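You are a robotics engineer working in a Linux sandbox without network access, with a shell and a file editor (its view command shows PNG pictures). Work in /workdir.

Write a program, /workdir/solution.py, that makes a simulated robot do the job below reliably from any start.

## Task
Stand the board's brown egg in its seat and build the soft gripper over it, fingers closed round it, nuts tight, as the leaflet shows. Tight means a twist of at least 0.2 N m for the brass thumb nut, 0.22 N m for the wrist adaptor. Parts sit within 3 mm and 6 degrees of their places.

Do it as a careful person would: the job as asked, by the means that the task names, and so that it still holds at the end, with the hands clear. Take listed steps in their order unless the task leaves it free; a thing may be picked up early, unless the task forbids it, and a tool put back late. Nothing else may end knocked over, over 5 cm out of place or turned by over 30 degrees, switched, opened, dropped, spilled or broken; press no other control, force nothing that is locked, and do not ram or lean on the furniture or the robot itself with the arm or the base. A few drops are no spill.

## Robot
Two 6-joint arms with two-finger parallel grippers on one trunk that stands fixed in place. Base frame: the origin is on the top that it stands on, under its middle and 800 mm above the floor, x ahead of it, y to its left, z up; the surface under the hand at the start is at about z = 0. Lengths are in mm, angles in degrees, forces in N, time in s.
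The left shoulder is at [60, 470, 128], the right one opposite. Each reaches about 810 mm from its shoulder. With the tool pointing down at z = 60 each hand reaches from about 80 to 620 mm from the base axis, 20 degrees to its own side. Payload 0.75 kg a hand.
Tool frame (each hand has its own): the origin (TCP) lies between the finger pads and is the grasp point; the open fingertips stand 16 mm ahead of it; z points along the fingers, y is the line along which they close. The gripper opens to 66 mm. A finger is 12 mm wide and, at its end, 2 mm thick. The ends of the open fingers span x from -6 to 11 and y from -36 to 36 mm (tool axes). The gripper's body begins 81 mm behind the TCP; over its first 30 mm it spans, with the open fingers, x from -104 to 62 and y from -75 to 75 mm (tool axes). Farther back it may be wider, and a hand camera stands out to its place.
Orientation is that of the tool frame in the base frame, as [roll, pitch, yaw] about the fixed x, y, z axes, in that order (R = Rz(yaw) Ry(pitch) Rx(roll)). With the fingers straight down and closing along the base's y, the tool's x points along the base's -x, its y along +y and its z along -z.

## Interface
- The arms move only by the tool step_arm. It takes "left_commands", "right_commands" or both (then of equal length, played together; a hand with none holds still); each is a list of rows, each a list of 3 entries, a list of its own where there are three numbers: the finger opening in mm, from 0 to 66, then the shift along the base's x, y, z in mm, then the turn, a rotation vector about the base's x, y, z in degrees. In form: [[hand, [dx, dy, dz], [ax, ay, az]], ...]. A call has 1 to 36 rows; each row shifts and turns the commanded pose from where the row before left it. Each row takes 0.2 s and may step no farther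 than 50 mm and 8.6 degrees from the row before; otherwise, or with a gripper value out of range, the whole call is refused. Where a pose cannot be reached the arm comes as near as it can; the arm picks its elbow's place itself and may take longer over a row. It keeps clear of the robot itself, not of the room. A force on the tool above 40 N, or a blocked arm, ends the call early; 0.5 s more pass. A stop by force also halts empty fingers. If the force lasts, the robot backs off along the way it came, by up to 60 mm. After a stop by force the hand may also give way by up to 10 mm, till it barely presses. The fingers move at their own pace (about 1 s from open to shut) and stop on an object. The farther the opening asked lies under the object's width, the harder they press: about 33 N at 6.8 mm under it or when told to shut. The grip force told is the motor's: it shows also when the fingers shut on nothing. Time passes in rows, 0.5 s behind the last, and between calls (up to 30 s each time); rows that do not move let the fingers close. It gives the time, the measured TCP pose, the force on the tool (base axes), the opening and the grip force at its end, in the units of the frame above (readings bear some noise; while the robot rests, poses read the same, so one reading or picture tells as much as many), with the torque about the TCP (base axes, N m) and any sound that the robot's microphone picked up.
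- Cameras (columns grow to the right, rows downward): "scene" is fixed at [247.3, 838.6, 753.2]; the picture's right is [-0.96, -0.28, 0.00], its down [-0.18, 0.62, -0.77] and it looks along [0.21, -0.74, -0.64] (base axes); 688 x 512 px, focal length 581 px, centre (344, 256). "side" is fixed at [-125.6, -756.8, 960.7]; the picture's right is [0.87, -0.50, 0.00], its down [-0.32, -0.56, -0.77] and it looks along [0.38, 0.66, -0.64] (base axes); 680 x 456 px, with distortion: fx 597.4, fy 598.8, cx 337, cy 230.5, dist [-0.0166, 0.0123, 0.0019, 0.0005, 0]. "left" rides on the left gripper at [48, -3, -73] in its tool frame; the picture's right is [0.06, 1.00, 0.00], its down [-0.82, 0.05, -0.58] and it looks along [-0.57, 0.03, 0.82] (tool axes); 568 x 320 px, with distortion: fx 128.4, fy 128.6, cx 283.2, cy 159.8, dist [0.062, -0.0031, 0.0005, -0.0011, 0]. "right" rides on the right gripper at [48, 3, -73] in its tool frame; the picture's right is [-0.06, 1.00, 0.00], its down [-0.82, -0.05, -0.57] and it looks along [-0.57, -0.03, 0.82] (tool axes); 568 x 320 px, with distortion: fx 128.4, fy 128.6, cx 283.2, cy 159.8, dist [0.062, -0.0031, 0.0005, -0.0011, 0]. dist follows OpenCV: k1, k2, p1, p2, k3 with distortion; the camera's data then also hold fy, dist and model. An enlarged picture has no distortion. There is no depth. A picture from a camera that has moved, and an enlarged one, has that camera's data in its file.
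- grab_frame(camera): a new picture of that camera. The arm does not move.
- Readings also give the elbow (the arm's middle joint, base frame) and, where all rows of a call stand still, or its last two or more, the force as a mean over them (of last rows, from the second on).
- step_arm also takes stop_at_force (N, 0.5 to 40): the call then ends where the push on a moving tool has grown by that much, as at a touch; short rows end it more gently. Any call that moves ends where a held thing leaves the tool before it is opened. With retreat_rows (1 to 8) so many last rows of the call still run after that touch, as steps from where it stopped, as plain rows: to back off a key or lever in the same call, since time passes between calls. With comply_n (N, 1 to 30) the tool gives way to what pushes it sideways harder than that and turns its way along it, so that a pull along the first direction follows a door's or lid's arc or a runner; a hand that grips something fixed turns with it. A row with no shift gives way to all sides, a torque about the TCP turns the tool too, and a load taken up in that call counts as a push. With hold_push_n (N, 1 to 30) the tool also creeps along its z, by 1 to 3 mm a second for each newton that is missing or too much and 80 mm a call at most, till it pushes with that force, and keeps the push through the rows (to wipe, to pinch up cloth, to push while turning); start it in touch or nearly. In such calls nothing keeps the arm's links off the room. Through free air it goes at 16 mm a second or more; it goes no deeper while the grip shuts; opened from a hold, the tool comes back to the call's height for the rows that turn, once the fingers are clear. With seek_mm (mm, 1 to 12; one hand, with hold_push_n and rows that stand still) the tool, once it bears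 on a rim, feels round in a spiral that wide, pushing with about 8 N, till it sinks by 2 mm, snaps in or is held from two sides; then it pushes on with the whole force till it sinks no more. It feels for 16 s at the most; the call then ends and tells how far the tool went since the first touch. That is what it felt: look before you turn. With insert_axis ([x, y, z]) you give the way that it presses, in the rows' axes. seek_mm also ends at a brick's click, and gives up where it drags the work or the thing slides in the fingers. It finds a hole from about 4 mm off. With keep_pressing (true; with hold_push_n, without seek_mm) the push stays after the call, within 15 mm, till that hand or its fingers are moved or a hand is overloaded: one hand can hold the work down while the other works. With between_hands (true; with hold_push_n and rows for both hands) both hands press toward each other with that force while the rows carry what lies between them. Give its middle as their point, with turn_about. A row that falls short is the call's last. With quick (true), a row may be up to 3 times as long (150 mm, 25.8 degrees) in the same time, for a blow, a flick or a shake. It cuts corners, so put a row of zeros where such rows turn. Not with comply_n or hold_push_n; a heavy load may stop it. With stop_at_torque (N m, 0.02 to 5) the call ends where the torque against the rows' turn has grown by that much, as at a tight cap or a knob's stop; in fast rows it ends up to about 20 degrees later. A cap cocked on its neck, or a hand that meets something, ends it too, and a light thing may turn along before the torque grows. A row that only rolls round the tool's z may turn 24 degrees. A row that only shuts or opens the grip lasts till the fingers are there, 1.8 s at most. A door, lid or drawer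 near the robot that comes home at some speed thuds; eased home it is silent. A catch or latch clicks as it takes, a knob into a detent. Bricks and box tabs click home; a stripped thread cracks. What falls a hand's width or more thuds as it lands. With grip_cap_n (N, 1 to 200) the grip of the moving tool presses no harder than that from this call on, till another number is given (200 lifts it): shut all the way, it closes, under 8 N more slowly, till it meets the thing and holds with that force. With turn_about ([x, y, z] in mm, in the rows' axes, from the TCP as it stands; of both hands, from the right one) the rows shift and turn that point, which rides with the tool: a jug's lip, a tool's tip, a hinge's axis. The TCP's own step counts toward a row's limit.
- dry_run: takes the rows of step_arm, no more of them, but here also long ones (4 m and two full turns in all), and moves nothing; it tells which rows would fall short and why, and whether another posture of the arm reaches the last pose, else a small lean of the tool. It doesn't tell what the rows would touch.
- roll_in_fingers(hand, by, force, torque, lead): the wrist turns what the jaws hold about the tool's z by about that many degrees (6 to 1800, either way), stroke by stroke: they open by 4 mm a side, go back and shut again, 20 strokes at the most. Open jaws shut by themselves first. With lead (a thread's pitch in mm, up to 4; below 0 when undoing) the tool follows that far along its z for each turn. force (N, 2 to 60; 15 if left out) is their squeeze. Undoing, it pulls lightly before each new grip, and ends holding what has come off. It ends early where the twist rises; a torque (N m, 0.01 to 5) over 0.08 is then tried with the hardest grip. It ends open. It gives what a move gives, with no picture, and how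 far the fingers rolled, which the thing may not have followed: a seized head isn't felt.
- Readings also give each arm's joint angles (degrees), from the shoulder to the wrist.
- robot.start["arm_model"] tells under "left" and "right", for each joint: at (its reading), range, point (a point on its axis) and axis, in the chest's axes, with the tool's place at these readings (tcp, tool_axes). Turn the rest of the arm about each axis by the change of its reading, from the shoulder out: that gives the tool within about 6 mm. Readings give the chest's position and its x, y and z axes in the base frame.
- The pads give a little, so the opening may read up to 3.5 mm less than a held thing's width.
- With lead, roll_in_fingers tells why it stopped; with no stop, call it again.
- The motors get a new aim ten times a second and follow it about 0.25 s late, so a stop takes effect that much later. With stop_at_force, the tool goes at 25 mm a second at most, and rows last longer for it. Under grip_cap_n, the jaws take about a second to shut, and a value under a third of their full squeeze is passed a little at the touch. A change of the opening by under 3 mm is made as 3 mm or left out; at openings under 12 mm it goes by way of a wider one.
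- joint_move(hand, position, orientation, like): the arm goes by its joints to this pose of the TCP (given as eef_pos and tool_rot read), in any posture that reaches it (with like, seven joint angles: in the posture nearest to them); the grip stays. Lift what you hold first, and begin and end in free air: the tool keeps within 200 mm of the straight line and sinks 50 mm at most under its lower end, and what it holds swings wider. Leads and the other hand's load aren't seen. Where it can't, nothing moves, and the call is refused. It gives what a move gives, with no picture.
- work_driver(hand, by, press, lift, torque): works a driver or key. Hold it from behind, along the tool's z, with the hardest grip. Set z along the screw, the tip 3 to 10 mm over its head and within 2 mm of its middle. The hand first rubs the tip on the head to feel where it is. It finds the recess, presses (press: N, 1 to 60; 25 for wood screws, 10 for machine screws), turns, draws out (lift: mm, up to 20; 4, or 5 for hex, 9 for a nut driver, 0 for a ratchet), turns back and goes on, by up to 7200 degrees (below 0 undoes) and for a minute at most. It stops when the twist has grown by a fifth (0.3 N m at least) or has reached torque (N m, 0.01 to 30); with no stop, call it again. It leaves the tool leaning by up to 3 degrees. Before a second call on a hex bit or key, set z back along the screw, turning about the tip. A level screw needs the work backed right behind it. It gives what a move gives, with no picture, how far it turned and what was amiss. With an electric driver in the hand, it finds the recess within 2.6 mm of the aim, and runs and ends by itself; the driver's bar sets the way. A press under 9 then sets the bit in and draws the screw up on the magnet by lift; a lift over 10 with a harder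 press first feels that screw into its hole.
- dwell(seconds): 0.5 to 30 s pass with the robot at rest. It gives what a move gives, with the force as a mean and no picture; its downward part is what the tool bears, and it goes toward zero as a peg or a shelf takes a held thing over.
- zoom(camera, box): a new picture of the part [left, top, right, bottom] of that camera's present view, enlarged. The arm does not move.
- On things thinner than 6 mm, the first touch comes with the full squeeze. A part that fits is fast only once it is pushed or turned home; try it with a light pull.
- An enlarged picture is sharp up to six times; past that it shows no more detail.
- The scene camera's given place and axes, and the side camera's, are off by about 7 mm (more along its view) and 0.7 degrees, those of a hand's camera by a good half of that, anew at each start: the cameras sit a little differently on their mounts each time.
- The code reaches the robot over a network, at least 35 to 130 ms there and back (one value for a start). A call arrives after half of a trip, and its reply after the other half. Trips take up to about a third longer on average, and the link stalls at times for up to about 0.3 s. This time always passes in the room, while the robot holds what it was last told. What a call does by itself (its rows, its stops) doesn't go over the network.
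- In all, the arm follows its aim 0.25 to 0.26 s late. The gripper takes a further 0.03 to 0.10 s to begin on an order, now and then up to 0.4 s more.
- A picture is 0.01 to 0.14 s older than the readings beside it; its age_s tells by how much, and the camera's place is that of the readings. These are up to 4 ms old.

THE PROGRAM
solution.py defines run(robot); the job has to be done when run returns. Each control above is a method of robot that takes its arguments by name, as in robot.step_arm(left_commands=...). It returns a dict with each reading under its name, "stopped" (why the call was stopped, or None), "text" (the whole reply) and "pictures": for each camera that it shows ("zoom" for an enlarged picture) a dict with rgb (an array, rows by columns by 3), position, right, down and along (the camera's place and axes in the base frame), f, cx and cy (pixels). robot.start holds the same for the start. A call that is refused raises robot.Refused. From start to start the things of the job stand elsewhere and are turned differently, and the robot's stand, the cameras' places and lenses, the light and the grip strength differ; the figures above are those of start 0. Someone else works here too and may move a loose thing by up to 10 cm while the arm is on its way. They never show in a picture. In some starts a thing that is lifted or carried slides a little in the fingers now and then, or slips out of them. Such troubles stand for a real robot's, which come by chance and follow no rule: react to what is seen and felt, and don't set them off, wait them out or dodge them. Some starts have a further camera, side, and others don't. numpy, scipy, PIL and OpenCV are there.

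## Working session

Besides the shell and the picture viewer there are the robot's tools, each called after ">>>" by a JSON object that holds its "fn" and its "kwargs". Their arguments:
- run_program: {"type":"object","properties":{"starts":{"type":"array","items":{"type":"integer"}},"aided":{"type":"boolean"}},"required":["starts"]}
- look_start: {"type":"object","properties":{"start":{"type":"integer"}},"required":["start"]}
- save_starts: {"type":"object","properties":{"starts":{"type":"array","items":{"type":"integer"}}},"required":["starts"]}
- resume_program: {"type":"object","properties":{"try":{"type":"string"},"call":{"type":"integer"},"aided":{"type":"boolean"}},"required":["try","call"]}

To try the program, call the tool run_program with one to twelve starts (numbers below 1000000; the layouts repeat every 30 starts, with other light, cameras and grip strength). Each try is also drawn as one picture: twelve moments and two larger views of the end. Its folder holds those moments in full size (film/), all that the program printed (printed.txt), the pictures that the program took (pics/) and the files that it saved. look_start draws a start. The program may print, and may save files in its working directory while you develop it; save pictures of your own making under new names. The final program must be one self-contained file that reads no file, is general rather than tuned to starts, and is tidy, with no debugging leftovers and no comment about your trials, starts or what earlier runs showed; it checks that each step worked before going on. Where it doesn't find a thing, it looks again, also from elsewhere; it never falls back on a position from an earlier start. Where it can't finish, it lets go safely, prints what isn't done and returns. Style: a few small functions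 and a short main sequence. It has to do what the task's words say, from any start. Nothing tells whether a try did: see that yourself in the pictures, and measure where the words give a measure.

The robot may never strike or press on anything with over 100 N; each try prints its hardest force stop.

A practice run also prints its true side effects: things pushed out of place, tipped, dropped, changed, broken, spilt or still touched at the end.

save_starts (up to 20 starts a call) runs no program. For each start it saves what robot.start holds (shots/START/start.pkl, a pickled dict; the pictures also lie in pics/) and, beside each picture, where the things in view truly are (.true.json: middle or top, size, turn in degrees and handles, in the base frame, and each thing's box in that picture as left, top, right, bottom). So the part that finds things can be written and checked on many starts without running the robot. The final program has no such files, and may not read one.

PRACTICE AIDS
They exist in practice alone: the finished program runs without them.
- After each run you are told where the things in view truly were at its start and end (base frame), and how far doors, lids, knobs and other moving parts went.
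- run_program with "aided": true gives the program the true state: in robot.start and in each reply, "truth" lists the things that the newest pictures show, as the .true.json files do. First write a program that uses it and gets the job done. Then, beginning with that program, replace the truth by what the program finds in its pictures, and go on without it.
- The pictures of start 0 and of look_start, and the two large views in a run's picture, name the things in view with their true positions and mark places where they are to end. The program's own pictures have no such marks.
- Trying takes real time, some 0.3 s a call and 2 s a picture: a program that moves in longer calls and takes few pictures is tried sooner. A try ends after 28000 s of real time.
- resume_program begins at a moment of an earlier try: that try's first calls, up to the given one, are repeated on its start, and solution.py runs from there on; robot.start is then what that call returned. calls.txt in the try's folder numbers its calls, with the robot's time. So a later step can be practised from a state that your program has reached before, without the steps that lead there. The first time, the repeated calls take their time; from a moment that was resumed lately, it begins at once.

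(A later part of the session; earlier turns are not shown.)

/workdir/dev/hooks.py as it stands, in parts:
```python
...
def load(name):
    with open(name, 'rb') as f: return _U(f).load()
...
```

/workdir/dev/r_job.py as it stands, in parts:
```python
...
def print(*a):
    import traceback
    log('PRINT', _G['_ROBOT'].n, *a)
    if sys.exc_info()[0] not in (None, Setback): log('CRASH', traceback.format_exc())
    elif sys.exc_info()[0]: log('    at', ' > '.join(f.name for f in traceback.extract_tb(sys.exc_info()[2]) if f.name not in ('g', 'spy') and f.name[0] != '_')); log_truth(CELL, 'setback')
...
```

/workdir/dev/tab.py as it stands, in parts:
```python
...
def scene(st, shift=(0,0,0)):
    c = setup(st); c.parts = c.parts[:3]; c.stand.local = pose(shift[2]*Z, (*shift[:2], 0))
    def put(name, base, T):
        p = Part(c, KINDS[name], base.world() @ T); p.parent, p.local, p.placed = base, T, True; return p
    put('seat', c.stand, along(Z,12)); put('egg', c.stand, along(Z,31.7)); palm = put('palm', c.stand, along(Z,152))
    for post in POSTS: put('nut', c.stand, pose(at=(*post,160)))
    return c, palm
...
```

```bash
cd /workdir; for s in 99 97; do awk '/^FIT palm/{exit} /^FIT egg/{f=1} f' runs/047_start$s/log.txt | grep -vE "see .* (board|stand) True|holds" | cut -c1-230; done
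```

```text
FIT egg 1
    identify ['egg'] 48 evidence 8.0 score 0.84 like 0.74 at [-113.2   -3.8   28.7] tilt 2
    identify ['egg'] 48 evidence -2.1 score 0.34 like 0.41 at [-136.9  -40.6  -13.2] tilt 106
    identify ['egg'] 2 evidence 8.0 score 0.84 like 0.73 at [-113.1   -3.8   28.8] tilt 2
    endwise egg 2 20.7
    endwise egg 2 20.7
   see 94 left egg True score 0.80 seen 123 sur 1 step [ 0.2 -0.5  0.3 -1.5 -0.7 -0. ] doubt [2.  2.  1.6 2.5 2.5 0.1]
confirm egg calls 88-94 t 173 cpu 3.9 [-113.3   -3.6   29. ] tilt 0
easiest calls 94-94 t 173 cpu 0.3 egg [-113.3   -3.6   29. ] tilt 0 right theta 10 tilt 10 rest None
   see 100 right egg True score 0.84 seen 131 sur 0 step [ 0.2 -0.5 -0.1  0.2  0.1  0. ] doubt [1.1 1.2 1.1 0.7 0.7 0. ]
   see 105 right egg True score 0.86 seen 133 sur 2 step [ 0.1  0.5  0.3  0.4 -0.4 -0. ] doubt [0.5 0.5 0.9 0.7 0.7 0.1]
    pinch 107-108 [-0.4  0.3  0.3  0.4  1.1  0.1] w 40.8 q [  71.8   29.4   80.9   -9.9   65.4 -124.9]
pick egg calls 94-108 t 202 cpu 1.4 back 50 width 40.8 off [-0.4 -0.2  0.3 -0.7  0.9 -0. ]
   see 112 right egg True score 0.87 seen 141 sur 1 step [ 1.1  0.5 -0.6  1.  -2.7  0. ] doubt [2.1 1.  1.2 2.2 3.9 0.1]
draw_out calls 108-112 t 204 cpu 0.5 
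   see 116 right egg True score 0.86 seen 130 sur 1 step [ 1.3  0.5 -0.2  0.9 -2.7  0. ] doubt [1.9 1.  0.8 2.  3.9 0.1]
   see 119 right egg True score 0.86 seen 136 sur 1 step [ 1.3  0.5 -0.1  1.1 -2.7  0. ] doubt [2.  1.  0.6 2.  3.9 0.1]
bring calls 112-121 t 220 cpu 1.0 
   see 122 right egg True score 0.85 seen 141 sur 1 step [ 1.4  0.5 -0.1  1.  -2.9  0. ] doubt [2.  1.  0.6 2.1 4.  0.1]
   see 123 scene egg None  step [] doubt [2.1 1.1 0.8 2.1 4.  0.1]
   see 124 side egg True score 0.84 seen 59 sur 1 step [-0.2  0.4  0.2  0.8  0.3  0. ] doubt [2.  1.1 0.7 2.1 4.  0.1]
   see 135 right egg True score 0.85 seen 141 sur 0 step [ 1.3  0.4 -0.   0.8 -2.6  0. ] doubt [2.  1.  0.3 2.1 4.  0.1]
   see 136 scene egg None  step [] doubt [2.1 1.1 0.6 2.1 4.  0.1]
   see 137 side egg True score 0.83 seen 52 sur 2 step [-0.1  0.   0.5  0.2  0.5 -0. ] doubt [2.  1.1 0.6 2.1 4.  0.1]
   see 144 right egg True score 0.85 seen 141 sur 0 step [ 1.2  0.4 -0.1  0.8 -2.6  0. ] doubt [2.  1.1 0.3 2.1 4.  0.1]
   see 145 scene egg None  step [] doubt [2.1 1.1 0.6 2.2 4.1 0.1]
   see 146 side egg True score 0.84 seen 53 sur 1 step [-0.1  0.1  0.4  0.3  0.5 -0. ] doubt [2.  1.1 0.6 2.2 4.1 0.1]
    align 121-146 [-0.1 -0.4 -0.3  0.2 -0.5  0.5] doubt [2.  1.1 0.2 2.2 4.  0.1]
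    press 150 2 {} went [ 0.2  0.2 -0.5] err [ 1.5  0.1 -0.   0.4 -1.1  0.3] F [1.5 3.  5. ] mean [1.82, 2.55, 4.44] w 40.8 t 1.8 
    press 151 2 {} went [-0.1  0.  -0.5] err [ 1.4  0.2 -0.5  0.4 -1.1  0.2] F [1.1 1.7 4.2] mean [1.69, 2.14, 4.64] w 40.8 t 1.8 
    press 152 2 {} went [-0.1 -0.1 -0.2] err [ 1.3  0.2 -0.7  0.4 -1.1  0.2] F [1.  1.1 4. ] mean [1.25, 1.67, 4.16] w 40.8 t 1.8 
nestle calls 121-152 t 244 cpu 1.9 
release calls 152-160 t 251 cpu 0.1 
   see 161 scene egg True score 0.79 seen 71 sur 0 step [ 0.3  0.7  0.1  1.1 -0.2 -0. ] doubt [2.3 2.3 1.6 2.5 2.5 0.8]
   see 162 side egg True score 0.83 seen 70 sur 3 step [-0.3  1.5  0.   3.3  0.3  0. ] doubt [1.3 1.7 1.2 2.5 2.5 0.8]
   see 164 right egg True score 0.87 seen 104 sur 1 step [ 0.5  1.4 -0.   2.3 -1.   0. ] doubt [1.3 1.3 0.3 2.5 2.5 0.1]
   see 167 right egg True score 0.87 seen 114 sur 1 step [-0.4  1.2 -0.1  2.4  0.7 -0. ] doubt [1.2 1.2 0.3 2.5 2.5 0.1]
    endwise egg 2 11.8
    misfit 0.2 mm 0.1 deg [-0.  -0.1  0.2  0.1 -0.   0. ] doubt [1.2 1.2 0.2 2.5 2.5 0. ] stand [-0.9  0.6 -0.1] board [361.8  -1.5   0.1]
    TRUTH inspect seat [-16, -16, 49] y-57 t0; egg [-16, -16, 83] y-113 t2; stand [376, -1, 110] y-90 t0
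inspect egg calls 160-167 t 256 cpu 2.2 
CHECKPOINT 167 t 256 wall 700 cpu 81 {'step_arm': [97, 255, 241], 'grab_frame': [25, 21, 0], 'zoom': [45, 48, 0]}
FIT egg 1
    identify ['egg'] 48 evidence 7.6 score 0.75 like 0.86 at [-78.4 259.2  30.7] tilt 1
    identify ['egg'] 2 evidence 7.2 score 0.73 like 0.84 at [-79.4 259.5  32.7] tilt 2
    endwise egg 2 21.0
    endwise egg 2 21.0
   see 108 left egg True score 0.80 seen 127 sur 1 step [-1.7 -0.7  0.6 -0.5  0.3  0. ] doubt [2.  2.  1.6 2.5 2.5 0.1]
confirm egg calls 102-108 t 173 cpu 2.9 [-79.9 258.8  31.2] tilt 0
easiest calls 108-108 t 173 cpu 0.3 egg [-79.9 258.8  31.2] tilt 0 left theta 10 tilt 10 rest None
   see 112 left egg True score 0.84 seen 132 sur 5 step [ 1.1  1.3  0.5  1.4 -0.2 -0. ] doubt [1.1 1.1 1.  0.7 0.7 0.1]
   see 117 left egg True score 0.76 seen 133 sur 8 step [ 0.8  0.7  0.4  1.5 -0.8  0. ] doubt [0.5 0.5 0.9 0.7 0.7 0.1]
    pinch 119-121 [ 0.2  0.7 -1.2  0.4 -0.  -0.3] w 40.3 q [ 33.3 -12.5 137.7  -7.5  54.8 -94.4]
pick egg calls 108-121 t 188 cpu 1.3 back 50 width 40.3 off [-0.2 -0.  -1.3 -0.2 -0.3 -0.4]
   see 125 left egg True score 0.79 seen 127 sur 5 step [ 0.3  0.4 -1.2  2.4 -1.  -0. ] doubt [1.6 1.6 1.2 3.2 3.2 0. ]
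draw_out calls 121-125 t 190 cpu 0.6 
   see 128 left egg True score 0.83 seen 93 sur 2 step [ 1.1 -0.  -0.6  0.2 -2.3 -0. ] doubt [1.5 1.5 0.8 3.  3.  0. ]
   see 134 left egg True score 0.85 seen 114 sur 2 step [ 1.  -0.3 -0.3 -0.5 -2.1 -0. ] doubt [1.5 1.5 0.7 3.  3.  0. ]
bring calls 125-136 t 201 cpu 1.2 
   see 137 left egg True score 0.86 seen 123 sur 3 step [ 1.2 -0.6 -0.2 -1.1 -2.4 -0. ] doubt [1.5 1.5 0.6 3.1 3.1 0. ]
   see 138 scene egg True score 0.84 seen 47 sur 0 step [ 0.3 -0.2 -0.  -0.4 -0.4 -0. ] doubt [1.6 1.6 0.8 3.1 3.1 0.1]
   see 139 side egg True score 0.85 seen 102 sur 2 step [ 0.5 -0.9  0.1 -1.9 -1.1  0. ] doubt [1.6 1.6 0.7 3.1 3.1 0.1]
   see 150 left egg True score 0.85 seen 125 sur 2 step [ 1.2 -0.5 -0.1 -1.  -2.4 -0. ] doubt [1.5 1.5 0.3 3.1 3.1 0. ]
   see 151 scene egg True score 0.85 seen 47 sur 0 step [-0.4  0.1  0.1  0.1  0.8  0. ] doubt [1.6 1.6 0.6 3.1 3.1 0.1]
   see 152 side egg True score 0.86 seen 102 sur 3 step [ 0.5 -0.5  0.1 -1.4 -1.3  0. ] doubt [1.6 1.6 0.6 3.1 3.1 0.1]
   see 163 left egg True score 0.86 seen 124 sur 2 step [ 1.1 -0.5 -0.1 -0.9 -2.3 -0. ] doubt [1.5 1.5 0.3 3.1 3.1 0. ]
   see 164 scene egg True score 0.83 seen 48 sur 1 step [ 0.3 -0.6 -0.1 -1.2 -0.5 -0. ] doubt [1.6 1.6 0.5 3.1 3.2 0.1]
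   see 165 side egg True score 0.86 seen 103 sur 2 step [ 0.8 -0.7  0.1 -1.2 -1.6 -0. ] doubt [1.6 1.6 0.5 3.1 3.1 0.1]
    align 136-175 [-0.5 -0.2  0.5 -2.2 -0.3  0.5] doubt [1.6 1.6 0.2 3.1 3.1 0.1]
    press 179 2 {} went [ 0.9 -1.4 -1. ] err [-0.5 -0.9 -0.5 -1.6 -0.   0.2] F [-2.5  3.9  4.3] mean [-4.12, 5.6, 3.45] w 40.3 t 1.8 
    press 180 2 {} went [ 0.1 -0.2 -0. ] err [-0.5 -1.1 -0.5 -1.6 -0.   0.2] F [-4.6  4.8  3.1] mean [-3.06, 4.54, 4.06] w 40.3 t 1.9 
nestle calls 136-180 t 234 cpu 2.5 
release calls 180-186 t 239 cpu 0.1 
   see 187 scene egg True score 0.83 seen 92 sur 6 step [ 0.6 -2.8  0.4 -6.1 -0.8  0. ] doubt [2.3 2.3 1.6 2.5 2.5 0.8]
   see 188 side egg True score 0.84 seen 97 sur 6 step [ 0.8 -2.7 -0.1 -5.8 -1.7 -0. ] doubt [1.2 2.  1.  2.5 2.5 0.8]
   see 190 left egg True score 0.86 seen 104 sur 2 step [ 0.7 -1.8 -0.  -3.3 -1.1 -0. ] doubt [1.3 1.3 0.3 2.5 2.5 0.1]
   see 193 left egg True score 0.85 seen 114 sur 9 step [ 0.  -3.3  0.2 -6.5  0.4  0. ] doubt [1.2 1.2 0.3 2.5 2.5 0.1]
    endwise egg 2 15.7
    misfit 0.6 mm 0.1 deg [ 0.1  0.5  0.3 -0.1 -0.  -0. ] doubt [1.2 1.2 0.2 2.5 2.5 0. ] stand [ 0.  0. -0.] board [365.6 101.9   0.4]
    TRUTH inspect seat [-16, -16, 49] y58 t0; egg [-16, -15, 83] y-59 t6; stand [377, 99, 110] y-90 t0
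inspect egg calls 186-193 t 245 cpu 2.4 
CHECKPOINT 193 t 245 wall 726 cpu 84 {'step_arm': [122, 265, 229], 'grab_frame': [24, 21, 0], 'zoom': [47, 51, 0]}
```

```bash
cd /workdir; for s in 90 95 97 99 101 103 112 115 119; do echo -n "$s: "; awk '/^FIT/{f=$2$3} /^    misfit/{ i=index($0," stand "); x=substr($0,i+7); gsub(/ +/," ",x); gsub(/board /,"",x); printf "%s %s; ", f, x}' runs/047_start$s/log.txt | cut -c1-1100; echo; done; python3 -c "
import json,glob
f=sorted(glob.glob('shots/0/pics/*scene.true.json'))[0]
d=json.load(open(f)); d=d if isinstance(d,list) else d['things']
print([t for t in d if 'egg' in t['name']][:3])"
```

```text
90: seat1 [ 0.1 0.1 -0. ] [360.3 97.2 -0.3]; egg1 [-1.2 -0.7 -0.1] [360.4 97.2 -0.2]; palm1 [-0.3 0.5 0. ] [359.8 97.3 -0.3]; nut1 [ 1.1 -2.9 -0.6] [361.2 95.6 -0.4]; nut2 [ 1.8 -1.4 -0.8] [362.7 91.3 -0.3]; nut3 [-6.7 -4.4 -6.3] [364.1 84.3 -0.2]; manifold1 [-10.6 -63.8 -11.9] [368.2 53.8 -1. ]; 

95: seat1 [-0.1 -0.2 -0.1] [363.5 2. 0.1]; egg1 [-0.4 -0.7 -0.1] [364.4 2.9 0.1]; palm1 [ 0.1 -0.5 0.3] [364.5 1.8 0.1]; nut1 [ 25.6 -56.3 -46.4] [358.4 -8.7 -1.1]; nut2 [ 24.8 -56.4 -47.7] [360.5 -5.2 -1.1]; nut3 [ 23.9 -53.6 -50.6] [361.7 -6.2 -1.7]; finger1 [ 22.6 -52.6 -50.3] [363.2 -5.6 -1.9]; finger2 [ 22.3 -52.5 -50.4] [363.2 -7.1 -1.7]; 

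97: seat1 [ 0.5 -0.4 -0.2] [365.4 102.6 0.4]; egg1 [ 0. 0. -0.] [365.6 101.9 0.4]; palm1 [-0.3 0.5 -0.1] [365.7 101.8 0.4]; nut1 [ 1.3 0.5 -0.6] [364.6 98.9 0.4]; nut2 [ 0.3 0.6 -0.6] [365.8 97.5 0.3]; nut3 [-3.4 -0.7 -3.1] [365.3 96.5 0.3]; finger1 [-30.1 -1.9 0.5] [367.3 95.8 0.6]; finger2 [-30.3 -3.4 0.8] [367.9 95. 0.2]; finger3 [-30.4 -2.9 0.8] [368. 94.8 0.3]; ring1 [-30.2 -3. 0.5] [367.8 94.2 0.6]; ring2 [-29.9 -3.8 0.7] [368. 94.7 0.5]; ring3 [-29.7 -4.5 0.6] [368.1 93.8 0.4]; manifold1 [-29.7 -3.7 0.5] [367.7 93.2 0.5]; manifold1 [-28.8 -5.9 0.5] [367.3 93.8 0.5]; manifold1 [-29.1 -6. 0.4] [368.1 93.7 0.6]; adaptor1 [-29.5 -1.6 -0.3] [368.5 91.3 0.7]; adaptor1 [-29.4 -3.5 -0.2] [368.3 92.8 0.6]; adaptor1 [-29.5 -3.5 -0.2] [368.3 92.9 0.6]; 

99: seat1 [ 0. 0.1 -0.1] [360.5 -0.2 0.1]; egg1 [-0.9 0.6 -0.1] [361.8 -1.5 0.1]; palm1 [-0.3 0.6 0. ] [361. -0.8 0.1]; nut1 [1.2 1.8 0.7] [360. -4. -0.1]; nut2 [1.1 1.1 0.8] [360.7 -5.5 -0. ]; nut3 [2.1 2.3 0.3] [363.1 -3.6 0.1]; finger1 [1.9 2. 0.3] [363.8 -2.1 -0.1]; finger2 [1.7 1.7 0.3] [363.7 -1.8 -0.1]; finger3 [2.3 2.9 0.5] [362.5 -2.2 -0.2]; ring1 [1.5 1.9 0.3] [364.3 0. -0.1]; ring2 [1.3 1.9 0.3] [364. -0.4 0.1]; ring3 [ 2.6 3. -0.4] [363.6 -0.8 -0.4]; manifold1 [ 3.3 1.5 -0.6] [363.3 0.1 -0.1]; adaptor1 [5.7 2.2 0.4] [362.5 -1.9 0.2]; coupling1 [5. 2.7 0.1] [362.4 -2.7 0. ]; 

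101: seat1 [-0.5 0.4 -0.1] [363.6 50.2 0. ]; egg1 [-0.2 0.1 -0.1] [362.8 50.3 -0. ]; palm1 [-0.3 -0.1 -0.3] [362.9 50.4 -0. ]; nut1 [ 0.5 -0.9 -0.3] [365.6 46.8 -0.1]; nut2 [ 1.4 -1.5 -0.4] [365.9 41.3 -0. ]; nut3 [ 3.1 -0.3 -0.8] [367.8 41.6 0.1]; finger1 [ 1.4 -0.7 -0.5] [371. 43.9 0. ]; 

103: seat1 [-0.2 -0.2 0.1] [364. 252.6 0.1]; egg1 [-0.4 0.1 0. ] [363.7 252.2 0. ]; palm1 [-0.6 0.2 0.1] [363.4 252.8 0.1]; nut1 [-0.5 -0.1 -0.2] [362.6 251.8 0.1]; nut2 [-0.4 0.2 -0.6] [363.3 250.1 0.1]; nut3 [-1.4 -0.8 -1.3] [362.7 248.7 0.1]; finger1 [-1.7 -1.2 -1.4] [362.4 249.2 0.2]; finger2 [-2.1 -0.3 -1.4] [363.4 248.8 0.2]; finger3 [-0.8 -0.7 -1.4] [361.2 249.2 0.3]; ring1 [-1. -1.3 -1.4] [361.9 249.4 0.2]; ring2 [-1.5 -1.9 -1.5] [362.3 249.7 0.3]; ring3 [ 0.4 -1.2 -1.5] [362.4 251.6 0.5]; manifold1 [-1. -0.6 -1.6] [361.8 251.5 0.4]; adaptor1 [-1.1 -1.5 -1.5] [363.3 249.5 0.4]; 

112: seat1 [-0.1 0.5 -0.1] [360.8 -51.6 -0.1]; egg1 [-0.9 1.1 -0.1] [361.7 -52.3 0.1]; palm1 [-0.6 0.1 -0.1] [361.3 -51.4 0.1]; nut1 [ 13. -21.3 -18.5] [360.4 -52.9 0.1]; nut2 [ 12.7 -19.8 -19. ] [363.6 -53. -0.1]; nut3 [ 13.3 -20.2 -19.1] [364.3 -50.6 -0.1]; finger1 [ 11.9 -20.6 -18.7] [366. -50. -0.3]; finger2 [ 12.7 -23.4 -19.7] [359.8 -53.7 -0.3]; finger3 [ 11.6 -22.9 -19.7] [360.6 -54.5 -0.3]; ring1 [ 11.5 -22.8 -19.7] [360.6 -54.5 -0.2]; ring2 [ 11.9 -23. -19.7] [360.8 -53.5 -0.2]; ring3 [ 9.8 -23.3 -18.9] [359.3 -53.5 -0.2]; adaptor1 [ 9.9 -24. -20.3] [358.1 -56.3 -0.3]; 

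115: seat1 [ 0.1 -0.1 0. ] [364.8 -47.2 0.4]; egg1 [-0.2 0.2 -0.1] [365. -48. 0.4]; palm1 [0. 0.1 0. ] [365.2 -48. 0.4]; nut1 [ 3. 0.4 -0.6] [369.8 -46.2 0.5]; nut2 [ 2.2 -2.4 -0.5] [369.7 -49.8 0.6]; nut3 [ 2.6 -2. -0.6] [370.4 -51.2 0.7]; finger1 [ 3.9 -2. -0.5] [370.3 -50.5 0.6]; finger2 [ 2.3 -0.9 -0.3] [370.8 -52.2 0.7]; finger3 [ 2.6 -2.2 -0.2] [369.5 -51. 0.5]; ring1 [ 3.6 -1.1 -0.5] [369.9 -51.1 0.7]; ring2 [2.3 0.7 0.6] [373.2 -51.2 0.4]; ring3 [ 3.2 -1.9 0.1] [370.7 -51.2 0.5]; manifold1 [ 2.4 -1.4 -0.3] [372.4 -51.6 0.6]; manifold1 [ 4.5 -1.8 -0.1] [372.4 -50. 0.6]; manifold1 [ 3.5 -0.7 -0.1] [372.2 -50.6 0.5]; adaptor1 [ 5.1 -0.4 -0.4] [373.2 -49.6 0.5]; coupling1 [11.1 -0.6 0. ] [367.9 -50. 0.1]; 

119: seat1 [-0.1 -0.6 0. ] [312.3 49.2 0.1]; egg1 [-0.7 -1. 0.8] [313.4 47. -0.1]; palm1 [-0.4 -0.7 0.6] [312.6 47.1 0.1]; nut1 [1.3 0.5 1. ] [311.6 44.4 0.2]; nut2 [1.1 0.5 0.9] [313.3 41. 0.1]; nut3 [ 1.4 -0. 0.2] [312.6 41.7 0.3]; finger1 [ 1. -0.1 0.5] [314.2 43. -0. ]; finger2 [ 0.8 -0.9 0.2] [312.7 41.8 0.1]; finger2 [ 1. -0.6 0.3] [312.4 40.3 0.1]; finger3 [1.2 0.3 0.2] [311.8 39.4 -0. ]; ring1 [1.7 0.1 0. ] [312.7 38.8 0.2]; ring2 [ 0.7 -0.2 -0.2] [313.8 40.4 0.4]; ring3 [ 0.7 -2.4 3.2] [312.2 39.4 0.1]; manifold1 [ 1.6 -0. 0.2] [311.7 39.7 0.2]; manifold1 [ 1.8 -0.7 0.2] [311.3 40. 0.2]; manifold1 [ 2.1 -0.9 0.3] [311.4 38.8 0.3]; adaptor1 [ 0.9 -1.1 0.2] [312. 38.3 0.2]; coupling1 [ 2. -1.5 0.2] [312.1 37.2 0.2]; coupling1 [ 2.1 -1.5 -0.1] [311.7 36.2 0.2]; coupling1 [ 2.8 -2.1 -0. ] [312.1 36.3 0.3]; 

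[{'name': 'egg seat', 'centre': [219.0, 205.0, 18.0], 'size': [36.0, 36.0, 28.0], 'yaw': 95.0, 'tilt': 83, 'foot_top_z': [-7.0, 43.0], 'box': [458, 364, 477, 388]}, {'name': 'test egg', 'centre': [342.0, 362.0, 51.0], 'size': [43.0, 43.0, 57.0], 'yaw': 94.0, 'tilt': 0, 'foot_top_z': [23.0, 80.0], 'box': [354, 409, 385, 444]}]
```

```bash
cd /workdir; awk '/^FIT finger 1/{f=1} f{print; n++} n>48{exit}' runs/047_start90/log.txt | grep -vE "see .* (board|stand) True|holds" | cut -c1-230; echo; for s in 92 95 101; do grep -A22 CRASH runs/047_start$s/log.txt | grep -E "File|Error|Setback" | awk '{printf "%s ", $NF} END{print ""}'; done
```

```text
FIT finger 1
easiest calls 1009-1009 t 1434 cpu 1.3 finger [ 100. -256.  130.] tilt 0 right theta 0 tilt 0 rest [  92.8 -256.   122.     0.     0.   180. ]
easiest calls 1009-1009 t 1434 cpu 0.4 finger [ 100. -256.  130.] tilt 0 right theta 0 tilt 0 rest [  92.8 -256.   122.     0.     0.   180. ]
   see 1013 right board False score 0.62 seen 365 sur 7 / score 0.62 seen 364 sur 5 / score 0.59 seen 366 sur 14 step [ 5.   3.3  0.1  0.2 -1.  -1. ] doubt [1.7 1.3 1.3 0.2 0.2 0.2]
   see 1013 right palm True score 0.71 seen 13 sur 1 step [-0.1  0.5  1.2  0.1 -0.1  0. ] doubt [1.3 0.9 1.3 0.2 0.2 0.2]
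   see 1014 right finger True score 0.72 seen 197 sur 3 step [ 0.8 -0.3  4.9 -0.8 -1.   0.4] doubt [3.2 3.2 3.1 5.  5.  5. ]
   see 1018 right board False score 0.64 seen 371 sur 7 / score 0.64 seen 371 sur 5 / score 0.60 seen 373 sur 15 step [ 4.3  3.2 -0.2  0.3 -1.  -1. ] doubt [1.3 1.1 1.1 0.2 0.2 0.2]
   see 1019 right finger True score 0.65 seen 189 sur 1 step [ 0.  -0.2 -0.2 -0.   0.1  0.1] doubt [0.6 0.6 1.1 0.3 0.2 0.3]
    pinch 1021-1022 [-0.7 -0.6  0.7  1.5 -1.4  0. ] w 17.8 q [  36.3   26.9   62.6    1.6   86.7 -145.4]
pick finger calls 1009-1022 t 1458 cpu 3.0 back 50 width 17.8 off [ 1.2 -0.4  0.6 -1.5 -1.4  0. ]
   see 1033 right finger True score 0.67 seen 180 sur 3 step [-0.6 -0.  -2.1  0.5  0.5 -0.7] doubt [1.3 0.3 1.3 2.  4.  2. ]
draw_out calls 1022-1033 t 1467 cpu 0.5 
   see 1035 right board None score 0.56 seen 140 sur 1 / score 0.57 seen 141 sur 6 / score 0.59 seen 137 sur 3 step [2.7 2.1 0.4 0.1 0.3 0.8] doubt [1.5 1.2 1.3 0.2 0.2 0.2]
   see 1036 right finger True score 0.72 seen 144 sur 22 step [ 0.3  0.3 -1.6  0.6 -2.2  0.8] doubt [0.2 0.1 0.5 0.2 0.2 0.3]
   see 1036 right board None score 0.61 seen 174 sur 3 / score 0.60 seen 174 sur 3 / score 0.62 seen 173 sur 4 step [-1.7  1.2  2.1  0.2 -0.  -0. ] doubt [0.4 0.7 0.5 0.1 0.1 0.2]
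    watch 1036 None False [46.  -2.1  1.1  0.9 -2.3  0.7] F [-5.  -4.  -2.3] stand [-6.7 -4.4  0.3  0.1 -0.3 -6.3]
   see 1038 right board None score 0.60 seen 148 sur 5 / score 0.60 seen 148 sur 3 / score 0.53 seen 136 sur 3 step [ 3.4  1.7  0.3 -0.1  0.3  0.3] doubt [0.5 0.7 0.6 0.1 0.1 0.2]
   see 1039 right finger True score 0.73 seen 143 sur 4 step [-0.2  0.2 -0.9  0.3 -0.4  0.1] doubt [0.2 0.1 0.5 0.2 0.2 0.3]
   see 1039 right board None score 0.59 seen 174 sur 2 / score 0.59 seen 174 sur 2 / score 0.60 seen 173 sur 3 step [-1.3  1.   1.6  0.2 -0.   0. ] doubt [0.4 0.7 0.5 0.1 0.1 0.2]
    watch 1039 None False [45.8 -1.5  0.3  1.2 -2.8  0.7] F [-4.4 -3.7 -1.8] stand [-6.7 -4.4  0.3  0.1 -0.3 -6.3]
bring calls 1033-1043 t 1483 cpu 3.6 
release calls 1048-1054 t 1493 cpu 0.1 
put_down calls 1033-1054 t 1493 cpu 3.7 
easiest calls 1054-1054 t 1493 cpu 0.3 finger [  92.  -254.7  132.1] tilt 1 right theta 40 tilt 40 rest None
   see 1057 right board False score 0.67 seen 286 sur 17 / score 0.67 seen 284 sur 13 / score 0.67 seen 283 sur 5 step [ 1.8  2.8 -3.3 -0.1 -0.2 -0.5] doubt [1.8 1.3 1.5 0.2 0.2 0.3]
   see 1057 right palm True score 0.77 seen 12 sur 1 step [-0.2 -0.4 -1.  -0.1  0.   0. ] doubt [1.5 1.  1.4 0.2 0.2 0.3]
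   see 1058 right finger True score 0.80 seen 152 sur 37 step [-0.2  5.4 -2.2 17.1  1.  -0.8] doubt [1.9 1.8 1.8 3.  3.  3. ]
   see 1062 right board False score 0.60 seen 350 sur 22 / score 0.61 seen 350 sur 19 / score 0.64 seen 422 sur 8 step [-4.9  3.2 -0.6  0.5 -0.1  1.2] doubt [1.5 1.2 1.3 0.2 0.2 0.3]
   see 1062 right palm True score 0.72 seen 16 sur 0 step [-0.   0.   0.2  0.  -0.   0. ] doubt [1.2 0.9 1.3 0.2 0.2 0.2]
   see 1063 right finger True score 0.72 seen 179 sur 10 step [ 0.2 -0.5 -0.8 -0.1 -0.8  0.8] doubt [0.6 0.9 0.8 0.3 0.3 0.4]
    pinch 1065-1070 [ 0.9  0.5  0.   0.4 -0.2  0.2] w 13.8 q [ 28.   19.4  78.7  23.5  71.  -67.6]
pick finger calls 1054-1070 t 1512 cpu 3.4 back 50 width 13.8 off [-0.3  0.1  0.3  0.3 -0.4  0. ]
    lead 1077 right bearing [ 5.3  9.4  8.   8.9 10.  10.6] F [15.4 -1.1 -3.3] q [ 30.6  11.8  89.5  22.5  67.4 -65.1]
    press 1079 1 {} went [ 3.7  1.9 -0.1] err [ 128.5 -179.8  -35.2    1.5  -28.7 -161.5] F [ 0.1 -6.8 -8.5] mean [1.6, -6.88, -5.9] w 14.0 t 3.1 
    press 1080 1 {} went [-0.   0.5  0.1] err [ 128.3 -179.3  -35.1    1.4  -28.5 -161.4] F [ 2.9 -6.9 -5.8] mean [1.71, -6.38, -5.84] w 14.0 t 3.1 
    lead 1080 right bearing [14.8 14.8  4.4  1.7] F [ 2.9 -6.9 -5.8] q [ 32.1  11.6  89.   21.3  69.3 -63.9]
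draw_out calls 1070-1080 SETBACK the right hand met something
PRINT 1080 Once more: the right hand met something.
    at fit > fetch > draw_out > glide > lead
    TRUTH setback seat [-25, 6, 49] y-112 t0; egg [-26, 7, 83] y-4 t12; palm [-12, 4, 203] y-100 t0; nut [-49, 72, 190] y-108 t0; nut [44, -6, 190] y94 t0; nut [-70, -47, 190] y-121 t0
   see 1081 scene board False score 0.54 seen 443 sur 15 / score 0.54 seen 443 sur 10 / score 0.65 seen 440 sur 5 / score 0.65 seen 441 sur 1 step [-3.5  9.3  0.2 -0.1 -0.4 -0. ] doubt [0.7 0.8 0.4 0.1 0.1 0.2]
   see 1082 side board False score 0.54 seen 467 sur 28 / score 0.54 seen 467 sur 14 / score 0.59 seen 452 sur 3 / score 0.59 seen 451 sur 0 step [-3.   8.8 -0.5  0.  -0.2  0.1] doubt [0.7 0.8 0.4 0.1 0.1 0.2]
   see 1084 side palm True score 0.28 seen 179 sur 11 / score 0.36 seen 181 sur 6 / score 0.77 seen 226 sur 5 step [-25.7   0.8   0.5   0.2  -0.1  -4.1] doubt [0.6 0.6 0.4 0.1 0.1 0.2]

run build fit fit fit g recover g 
run build fit fit fit g recover g 
run build fit fit fit g recover g 
```

```bash
cd /workdir; awk '/^FIT finger 2/{f=1} f{print; n++} n>130{exit}' runs/047_start101/log.txt | grep -vE "see .* (board|stand|palm) True|holds" | cut -c1-210 | head -70
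```

```text
FIT finger 2
easiest calls 1085-1085 t 1375 cpu 1.4 finger [ 100. -144.  130.] tilt 1 right theta 20 tilt 20 rest [  92.8 -256.   122.     0.     0.   180. ]
easiest calls 1085-1085 t 1375 cpu 0.7 finger [ 100. -144.  130.] tilt 1 right theta 20 tilt 20 rest [  92.8 -256.   122.     0.     0.   180. ]
   see 1089 right finger True score 0.76 seen 161 sur 12 step [-0.7 -3.8  9.2  4.9 -0.5  0.2] doubt [3.1 3.1 3.  5.  5.  5. ]
   see 1094 right finger True score 0.58 seen 159 sur 33 / score 0.75 seen 157 sur 1 step [-0.7  0.2 -2.3  1.9  0.5  0.2] doubt [0.2 0.4 0.7 0.3 0.3 0.3]
    pinch 1096-1099 [-0.2  0.8 -0.7 -0.5 -0.4 -0. ] w 13.6 q [ 33.   27.4  66.   25.1  73.1 -58.6]
pick finger calls 1085-1099 t 1395 cpu 1.4 back 50 width 13.6 off [ 0.7 -0.1 -1.  -0.4 -0.5  0.1]
   see 1110 right finger True score 0.81 seen 185 sur 20 step [ 0.3  2.2 -3.4 -8.3 -1.  -1.4] doubt [0.3 1.3 1.2 4.  2.  2. ]
draw_out calls 1099-1110 t 1403 cpu 0.4 
   see 1113 right finger True score 0.83 seen 134 sur 4 step [-0.2  0.3 -0.4  0.1  0.3  0.2] doubt [0.1 0.3 0.3 0.2 0.2 0.3]
    watch 1113 None True [41.6  3.5  1.9  0.9 -0.6 -0.4] F [0.4 0.8 2.7] stand [ 1.8 -1.3  0.2 -0.1 -0.4 -0.4]
   see 1116 right finger True score 0.84 seen 133 sur 1 step [-0.1  0.2 -0.2  0.4  0.2  0.2] doubt [0.1 0.3 0.2 0.3 0.2 0.3]
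    watch 1116 None True [44.7  0.2  1.1  1.5 -0.2 -0.2] F [2.1 0.9 0.8] stand [ 1.8 -1.3  0.2 -0.1 -0.4 -0.4]
bring calls 1110-1120 t 1416 cpu 0.6 
release calls 1125-1129 t 1424 cpu 0.0 
put_down calls 1110-1129 t 1424 cpu 0.7 
easiest calls 1129-1129 t 1424 cpu 0.7 finger [  92.7 -255.5  131. ] tilt 1 right theta 20 tilt 19 rest [  92.8 -144.   122.     0.     0.   180. ]
   see 1135 right finger True score 0.83 seen 111 sur 0 step [-0.1  0.7  0.2  0.3  0.8  0.8] doubt [1.7 1.7 1.7 3.  3.  3. ]
   see 1140 right finger True score 0.83 seen 113 sur 3 step [-0.1  0.2 -0.2  0.1  0.3  0.3] doubt [0.3 0.3 0.9 0.3 0.3 0.3]
    pinch 1142-1145 [ 0.2  0.2 -0.2 -0.  -0.4 -0.5] w 17.8 q [  37.2   11.6   89.3  -11.1   64.6 -136. ]
pick finger calls 1129-1145 t 1445 cpu 0.8 back 50 width 17.8 off [ 0.1  0.1 -0.2  0.2  0.4 -0.5]
   see 1156 right finger True score 0.76 seen 103 sur 6 step [ 0.4  0.2 -2.7  0.8  0.4  0.2] doubt [1.3 0.3 1.2 2.  4.  2. ]
draw_out calls 1145-1156 t 1453 cpu 0.4 
   see 1159 right finger True score 0.82 seen 50 sur 0 step [ 0.1  0.  -0.3  0.2 -0.   0.1] doubt [0.1 0.1 0.6 0.3 0.3 0.3]
   see 1159 right palm None score 0.54 seen 19 sur 1 step [-0.1  0.1  0.   0.  -0.1 -0.2] doubt [0.4 0.9 0.5 0.4 0.3 0.5]
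    watch 1159 None True [45.7 -2.1 -0.9 -0.1 -0.4  0.3] F [1.6 0.7 2.9] stand [ 2.4 -0.9  0.3  0.  -0.1 -1.7]
   see 1161 right palm None score 0.46 seen 11 sur 0 step [ 0.1  0.1  0.1  0.  -0.   0.1] doubt [0.4 0.7 0.4 0.4 0.3 0.4]
   see 1162 right finger True score 0.81 seen 52 sur 1 step [ 0.2  0.  -0.3  0.2 -0.1  0.2] doubt [0.2 0.1 0.6 0.4 0.5 0.4]
    watch 1162 None True [45.2  2.  -1.3  1.  -0.4 -0.3] F [-3.4 -4.5 -1.3] stand [ 2.2 -0.9  0.3  0.   0.  -1.4]
bring calls 1156-1166 t 1462 cpu 1.4 
release calls 1168-1174 t 1468 cpu 0.0 
put_down calls 1156-1174 t 1468 cpu 1.5 
easiest calls 1174-1174 t 1468 cpu 0.2 finger [  92.9 -144.1  132.5] tilt 0 left theta 60 tilt 60 rest None
   see 1178 left stand False score 0.49 seen 18 sur 0 step [ 0.1 -0.  -0.  -0.  -0.  -0. ] doubt [0.4 0.4 0.3 0.1 0.1 0.3]
   see 1179 left finger True score 0.80 seen 240 sur 3 step [-0.9  0.7 -2.5 -0.8 -1.5  0.7] doubt [1.7 1.7 1.7 3.  3.  3. ]
   see 1184 left finger True score 0.80 seen 240 sur 0 step [-0.  -0.  -0.   0.1  0.1  0.1] doubt [0.4 0.2 0.3 0.2 0.2 0.3]
    pinch 1186-1192 [ 0.7  0.2 -2.6 -0.2 -0.1 -0.4] w 17.8 q [ 65.6  53.3  32.6 -47.5  62.1  64.1]
pick finger calls 1174-1192 SETBACK the fingers missed the finger
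PRINT 1192 Once more: the fingers missed the finger.
    at fit > fetch > pick > pinch > pinch
    TRUTH setback seat [-1, -2, 49] y-8 t0; egg [-1, -1, 83] y113 t6; palm [-8, -14, 203] y149 t0; ring [109, -12, 28] y77 t0; finger [-38, -3, 146] y179 t0; nut [68, -2, 190] y-77 t0; nut [-37, -62, 190] y42 t
recover calls 1192-1200 t 1496 cpu 0.7 
easiest calls 1200-1200 t 1496 cpu 0.4 finger [ 100. -200.  130.] tilt 0 left theta 60 tilt 60 rest None
easiest calls 1200-1200 t 1496 cpu 0.6 finger [ 100. -200.  130.] tilt 0 left theta 60 tilt 60 rest None
   see 1204 left finger True score 0.75 seen 157 sur 0 step [-0.2 -1.  -0.2  0.2  0.7  0.2] doubt [3.1 3.1 3.  5.  5.  5. ]
   see 1209 left finger True score 0.78 seen 113 sur 2 step [ 0.1  0.1 -0.3 -0.1 -0.2 -0. ] doubt [0.3 0.7 0.4 0.3 0.2 0.3]
    pinch 1211-1217 [-0.5  1.3 -3.5 -0.6  0.4 -0. ] w 13.6 q [ 50.1  54.8  30.9  35.4  42.6 -36.5]
pick finger calls 1200-1217 SETBACK the fingers missed the finger
PRINT 1217 Once more: the fingers missed the finger.
    at fit > fetch > pick > pinch > pinch
    TRUTH setback seat [-2, -1, 49] y-8 t0; egg [-2, 0, 83] y113 t6; palm [-9, -13, 203] y149 t0; ring [108, -11, 28] y77 t0; finger [-39, -2, 146] y179 t0; nut [67, -1, 190] y-77 t0; nut [-38, -61, 190] y42 t0
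recover calls 1217-1224 t 1517 cpu 0.4 
easiest calls 1224-1224 t 1517 cpu 1.3 finger [  94.  -144.8  129.9] tilt 2 left theta 60 tilt 58 rest None
    identify ['finger'] 2 evidence 4.6 score 0.69 like 0.52 at [  95.1 -147.1  127.2] tilt 12
   see 1231 right finger True score 0.73 seen 177 sur 2 step [ 0.1 -1.9  1.   0.7 -0.2  0.8] doubt [1.6 1.6 1.5 2.5 2.5 2.5]
confirm finger calls 1224-1231 t 1531 cpu 1.3 [  95.  -145.   127.8] tilt 12
easiest calls 1231-1231 t 1531 cpu 0.8 finger [  95.  -145.   127.8] tilt 12 right theta 40 tilt 28 rest [  92.8 -144.   122.     0.     0.   180. ]
   see 1235 right finger True score 0.70 seen 153 sur 3 step [ 0.7  0.1  0.2 -0.1  0.1 -0.5] doubt [1.3 1.2 0.7 0.3 0.3 0.4]
   see 1240 right finger True score 0.74 seen 149 sur 6 step [ 0.3 -0.   0.1  0.2  0.  -0.2] doubt [0.2 0.3 0.4 0.2 0.2 0.2]
    lead 1247 right bearing [5.5] F [10.   6.2  6.4] q [ 32.   27.6  67.6  27.2  73.9 118. ]
    pinch 1242-1248 [ 0.8  2.3 -0.7  0.9 -0.4  0.1] w 14.3 q [ 32.   27.4  68.1  26.8  73.9 118. ]
pick finger calls 1231-1248 t 1548 cpu 1.4 back 50 width 14.3 off [ 1.9 -0.1  0.9 -0.4  0.9 -0.2]
   see 1259 right finger True score 0.73 seen 147 sur 11 step [ 0.1 -0.1  3.6 -6.7 -0.9 -0.9] doubt [0.3 1.2 1.2 4.  2.  2. ]
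draw_out calls 1248-1259 t 1557 cpu 0.5 
   see 1262 right finger True score 0.73 seen 111 sur 2 step [-0.1  0.   0.   0.2 -0.   0.4] doubt [0.1 0.1 0.5 0.3 0.3 0.3]
    watch 1262 None True [44.9  2.3  8.5  0.   0.5  0.3] F [ 8.2  5.4 -0.2] stand [ 2.  -0.3  0.4  0.1 -0.5 -0.5]
   see 1265 right finger True score 0.72 seen 109 sur 0 step [-0.   0.   0.1 -0.   0.   0.1] doubt [0.1 0.1 0.4 0.3 0.3 0.3]
    watch 1265 None True [46.5  0.8  5.4 -0.2  0.7  0.5] F [7.2 4.  1.3] stand [ 1.8 -0.5  0.6  0.1 -0.6 -0.5]
    press 1269 1 {} went [ 0.5  1.2 -0.4] err [-110.4  134.2  -39.5   -0.1   -1.6    1.7] F [-8.8 -1.   2. ] mean [-7.31, -1.31, 3.16] w 14.0 t 3.0 
    lead 1269 right bearing [ 0.3  4.2 11.7 11.7  2.6  2.6] F [-8.8 -1.   2. ] q [ 32.6  22.5  79.   33.4  65.3 113.9]
```

```bash
cd /workdir; cat /tmp/ed.py; cat dev/planfin.py; cat dev/planall.py; sed -n 1,60p src/b_shapes.py; grep -n "def within" -A6 src/a_geometry.py; grep -n "def grid" -A8 src/a_geometry.py
```

```text
import re
def sub(f, a, b, n=1):
    s = open('/workdir/src/' + f.replace('.py', '') + '.py').read()
    assert s.count(a) >= 1, (f, a)
    assert n != 1 or s.count(a) == 1, (f, a, s.count(a))
    open('/workdir/src/' + f.replace('.py', '') + '.py', 'w').write(s.replace(a, b))
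def fn(f, name, new, indent=''):
    """Replaces a whole def."""
    s = open('/workdir/src/' + f.replace('.py', '') + '.py').read()
    m = re.search(r'^%sdef %s\(.*?(?=^\n%s(?:%s\S|\Z)|^\n\n\S|\n*\Z)' % (indent, name, '' if indent else '\n', indent), s, re.S | re.M)
    assert m, (f, name)
    tail = s[m.end():]
    new = new.strip('\n') + ('\n' if tail.strip() else '') if new.strip() else ''
    if not new: tail = tail[1 if indent else 2:]
    open('/workdir/src/' + f.replace('.py', '') + '.py', 'w').write(s[:m.start()] + new + tail)
from planall import *
import sys
def show(c, p, arm, grip, site):
    T = p.world() @ grip; q = arm.joints(T); w = way_in(c, p, site)
    room = min(c.clearance(arm, 32, [p], laden=False)(arm.joints(p.world() @ w @ grip)))
    return '%s %s lean%.0f from%.0f q3 %.0f room%.0f' % (arm.name[0], 'barb' if move(grip, PINCH)[2] > 16 else 'head', angle(T[:3,2], -Z), np.degrees(np.arctan2(-T[1,2], -T[0,2])), q[2], room)
def run_one(st, shift, order=(180,60,-60)):
    c = setup(st); c.parts = c.parts[:3]; c.stand.local = pose(shift[2]*Z, (*shift[:2], 0)); out = []
    def put(name, base, T):
        p = Part(c, KINDS[name], base.world() @ T); p.parent, p.local, p.placed = base, T, True; return p
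    put('seat', c.stand, along(Z,12)); put('egg', c.stand, along(Z,31.7)); palm = put('palm', c.stand, along(Z,152))
    for post in POSTS: put('nut', c.stand, pose(at=(*post,160)))
    slot = pose(at=np.array([(90, 0, 8.7), (69, 0, 8.7), (40, 0, 8.7)]))
    for b in order:
        site = Site(palm, about(Z,b) @ slot); parts = [p for p in c.parts[:3] if not p.placed]; opts = []
        for pains, (enough, more) in enumerate(zip((16, 19, np.inf), zip(*[plans(c, p, site) for p in parts]))):
            opts += [(*m, pains) for m in more]; best = min(opts, key=lambda o: o[0])
            if best[0] < enough: break
        cost, arm, grip, stop, p, pains = best
        t = '%d: %.0f%s y%.0f %s' % (b, cost, '' if stop is site else 'D', p.local[1,3], show(c,p,arm,grip,site) if np.isfinite(cost) else '')
        p.parent, p.local, p.placed = palm, site.way[-1], True
        if stop is site and np.isfinite(cost): t += ' > q3 %.0f' % arm.joints(site.world() @ grip)[:,2].min()
        out.append(t)
    print(st, c.board.world()[:2,3], shift, ' | '.join(out), flush=True)
if __name__ == '__main__':
  for st in (2, 9, 11, 0, 13, 20, 8, 10):
    for shift in ((0,0,0), (10,-10,-10)): run_one(st, shift)
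"""python3 planall.py starts : planning only, with true places."""
import sys, pickle, time
from sol import *
from truth import truth
np.set_printoptions(suppress=True, linewidth=190, precision=0)
class Fake:
    def __init__(s, start): s.start = start
NAMES = {'egg seat': 'seat', 'test egg': 'egg', 'gripper palm': 'palm', 'seal ring': 'ring', 'air manifold': 'manifold', 'brass thumb nut': 'nut', 'wrist adaptor': 'adaptor', 'inlet coupling': 'coupling'}
def true_pose(kind, t):
    pts = kind.shape.points
    return pose(at=np.array(t['centre'], float)) @ about(Z, t['yaw']) @ about(Y, t.get('tilt', 0)) @ pose(at=-(pts.min(0) + pts.max(0)) / 2)
def setup(st):
    o, things = truth(st)
    c = Cell(Fake(pickle.load(open('/workdir/shots/%d/start.pkl' % st, 'rb'))))
    c.board.local = pose(at=o + 23 * Z)
    for t in (c.board, c.stand, c.station): c.belief.reset(t, spread(1, 1, 1, .1, .1, .1))
    for slot in RACK_SLOTS: Part(c, KINDS['finger'], c.board.world() @ pose(at=(*slot, 122)))
    for t in things:
        if t['name'] in NAMES: kind = KINDS[NAMES[t['name']]]; Part(c, kind, true_pose(kind, t))
    return c
def where(c, p): return '%s tilt %.0f' % (move(inv(c.board.world()), p.centre()), angle(p.world()[:3, 2], Z))
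def hard(c, parts, site, name, out):
    opts = []
    for pains, (enough, more) in enumerate(zip((16, 19, np.inf), zip(*[plans(c, p, site) for p in parts]))):
        opts += [(*m, pains) for m in more]; b = min(opts, key=lambda o: o[0])
        if b[0] < enough: break
    cost, arm, grip, stop, p, pains = b; t = '%s %.0f p%d%s' % (name, cost, pains, '' if stop is site else 'D')
    if np.isfinite(cost):
        T = p.world() @ grip; op = opening_for(c, arm, p, T); back = reach(c, arm, p, p.world(), T[None], op, 1)[0, 0]
        arm.width = op; c.other(arm).q = PARKED; q = arm.joints(backed(T, back)); sp = c.airspace(arm)
        path = escape(arm, q, sp, (9, -99), c.chance); rooms = sp(path)[:, 0]; arm.q = PARKED
        cen, rad = arm.spheres(arm.joints(T)[None], op); keep = np.r_[hand_spheres(round(op))[:, 2] < -20, [True] * 6]
        hi = Obstacles([(t.shape, t.world()) for t in c.things() if t is not p]).clearance(cen[:, keep], rad[keep])[0]
        if hi < 12 or cost > 26: t += ' %s %s skew%.0f lean%.0f q3 %.0f op%d back%d hi%.1f esc%d min%.1f route %s' % (where(c, p), arm.name[0], np.degrees(grip[2, 1]), angle(T[:3, 2], -Z), q[2], op, back, hi, len(path) - 1, rooms.min(), find_route(arm, path[-1], sp, c.chance) is not None)
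    else: t += where(c, p)
    out.append(t); return cost, p
if __name__ == '__main__':
  import sol
  for st in map(int, sys.argv[1:]):
    c = setup(st); out = []
    def fit(cell, name, base, way, *a, **k):
        site = Site(base, way); parts = [p for p in c.parts if p.kind.name == name and not p.placed]
        if not parts: out.append('no ' + name); return base
        best = min([(next(plans(c, p, site))[0], p) for p in parts], key=lambda o: o[0])
        if best[0] >= 16:
            best = hard(c, parts, site, name, out)
        p = best[1]; p.parent, p.local, p.placed = base, way[-1], True
        return p
    sol.fit = fit; sol.build(c)
    print(st, '; '.join(out), flush=True)
# ------------------------------------------------------------------------------------------------ shapes

class Shape:
    """Edges to look for, and convex solids that hide things and must not be hit."""

    def __init__(self, step=1.0):
        self.step = step
        self.edges = np.zeros((0, 10))  # point, tangent, outward, length
        self.rounds = np.zeros((0, 7))  # axis x and y, radius, z, normal r and z, length
        self.corners, self.faces, self.tints = [], [], []

    def line(self, a, b, outward):
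        a, b = np.array([a, b], float)
        count = max(1, round(norm(b - a) / self.step))
        points = a + (np.arange(count)[:, None] + .5) / count * (b - a)
        rest = np.r_[unit(b - a), unit(np.array(outward, float)), norm(b - a) / count]
        self.edges = np.vstack([self.edges, np.c_[points, np.tile(rest, (count, 1))]])
        return self

    def circle(self, radius, z, outward, at=(0, 0)):
        count = max(16, round(2 * np.pi * radius / self.step))
        ray = move(about(Z, np.arange(count) * 360 / count), X)
        self.edges = np.vstack([self.edges, np.c_[
            ray * radius + (*at, z), np.cross(Z, ray), unit(outward[0] * ray + outward[1] * Z),
            np.full(count, 2 * np.pi * radius / count)]])
        return self

    def hole(self, radius, z, side, at=(0, 0)):
        return self.circle(radius, z, (0, side), at)

    def solid(self, points, tint=None):
        hull = ConvexHull(points)
        self.corners.append(hull.points[hull.vertices])
        self.faces.append(hull.equations[np.unique(hull.equations.round(3) + 0., True, axis=0)[1]])
        self.tints.append(tint)
        return self

    def block(self, outline, z0, z1, tint=None):
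        return self.solid([(*p, z) for p in outline for z in (z0, z1)], tint)

    def rim(self, outline, z0, z1):
        """The edges of a plate whose outline runs anticlockwise."""
        points = outline[norm(outline - np.roll(outline, 1, 0), axis=1) > 1e-3]
        after = np.roll(points, -1, 0)
        normals = turned(unit(after - points), -90)
        for p, q, n, before in zip(points, after, normals, np.roll(normals, 1, 0)):
            self.line((*p, z0), (*q, z0), (*n, -1)).line((*p, z1), (*q, z1), (*n, 1))
            if n @ before < .8:
                self.line((*p, z0), (*p, z1), (*(n + before), 0))
        return self

    def plate(self, outline, z0, z1, tint=None):
        return self.rim(outline, z0, z1).block(outline, z0, z1, tint)

    def lathe(self, profile, tint=None, at=(0, 0), rims=(-1,)):
        """A convex body of revolution. The profile lists radius and height from the bottom up."""
        profile = np.array(profile, float)
        for a, b in zip(profile, profile[1:]):
            count = max(1, round(norm(b - a) / self.step))
            points = a + (np.arange(count)[:, None] + .5) / count * (b - a)
131:def within(area, points):
132-    return ((points[..., :2] > area[0]) & (points[..., :2] < area[2])).all(-1)
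133-
134-
125:def grid(area, step, z=0):
126-    """Points all over a rect."""
127-    xs, ys = (np.arange(a, b, step) for a, b in zip(area[0], area[2]))
128-    return np.stack(np.meshgrid(xs, ys, z, indexing='ij'), -1).reshape(-1, 3)
129-
130-
131-def within(area, points):
132-    return ((points[..., :2] > area[0]) & (points[..., :2] < area[2])).all(-1)
133-
```

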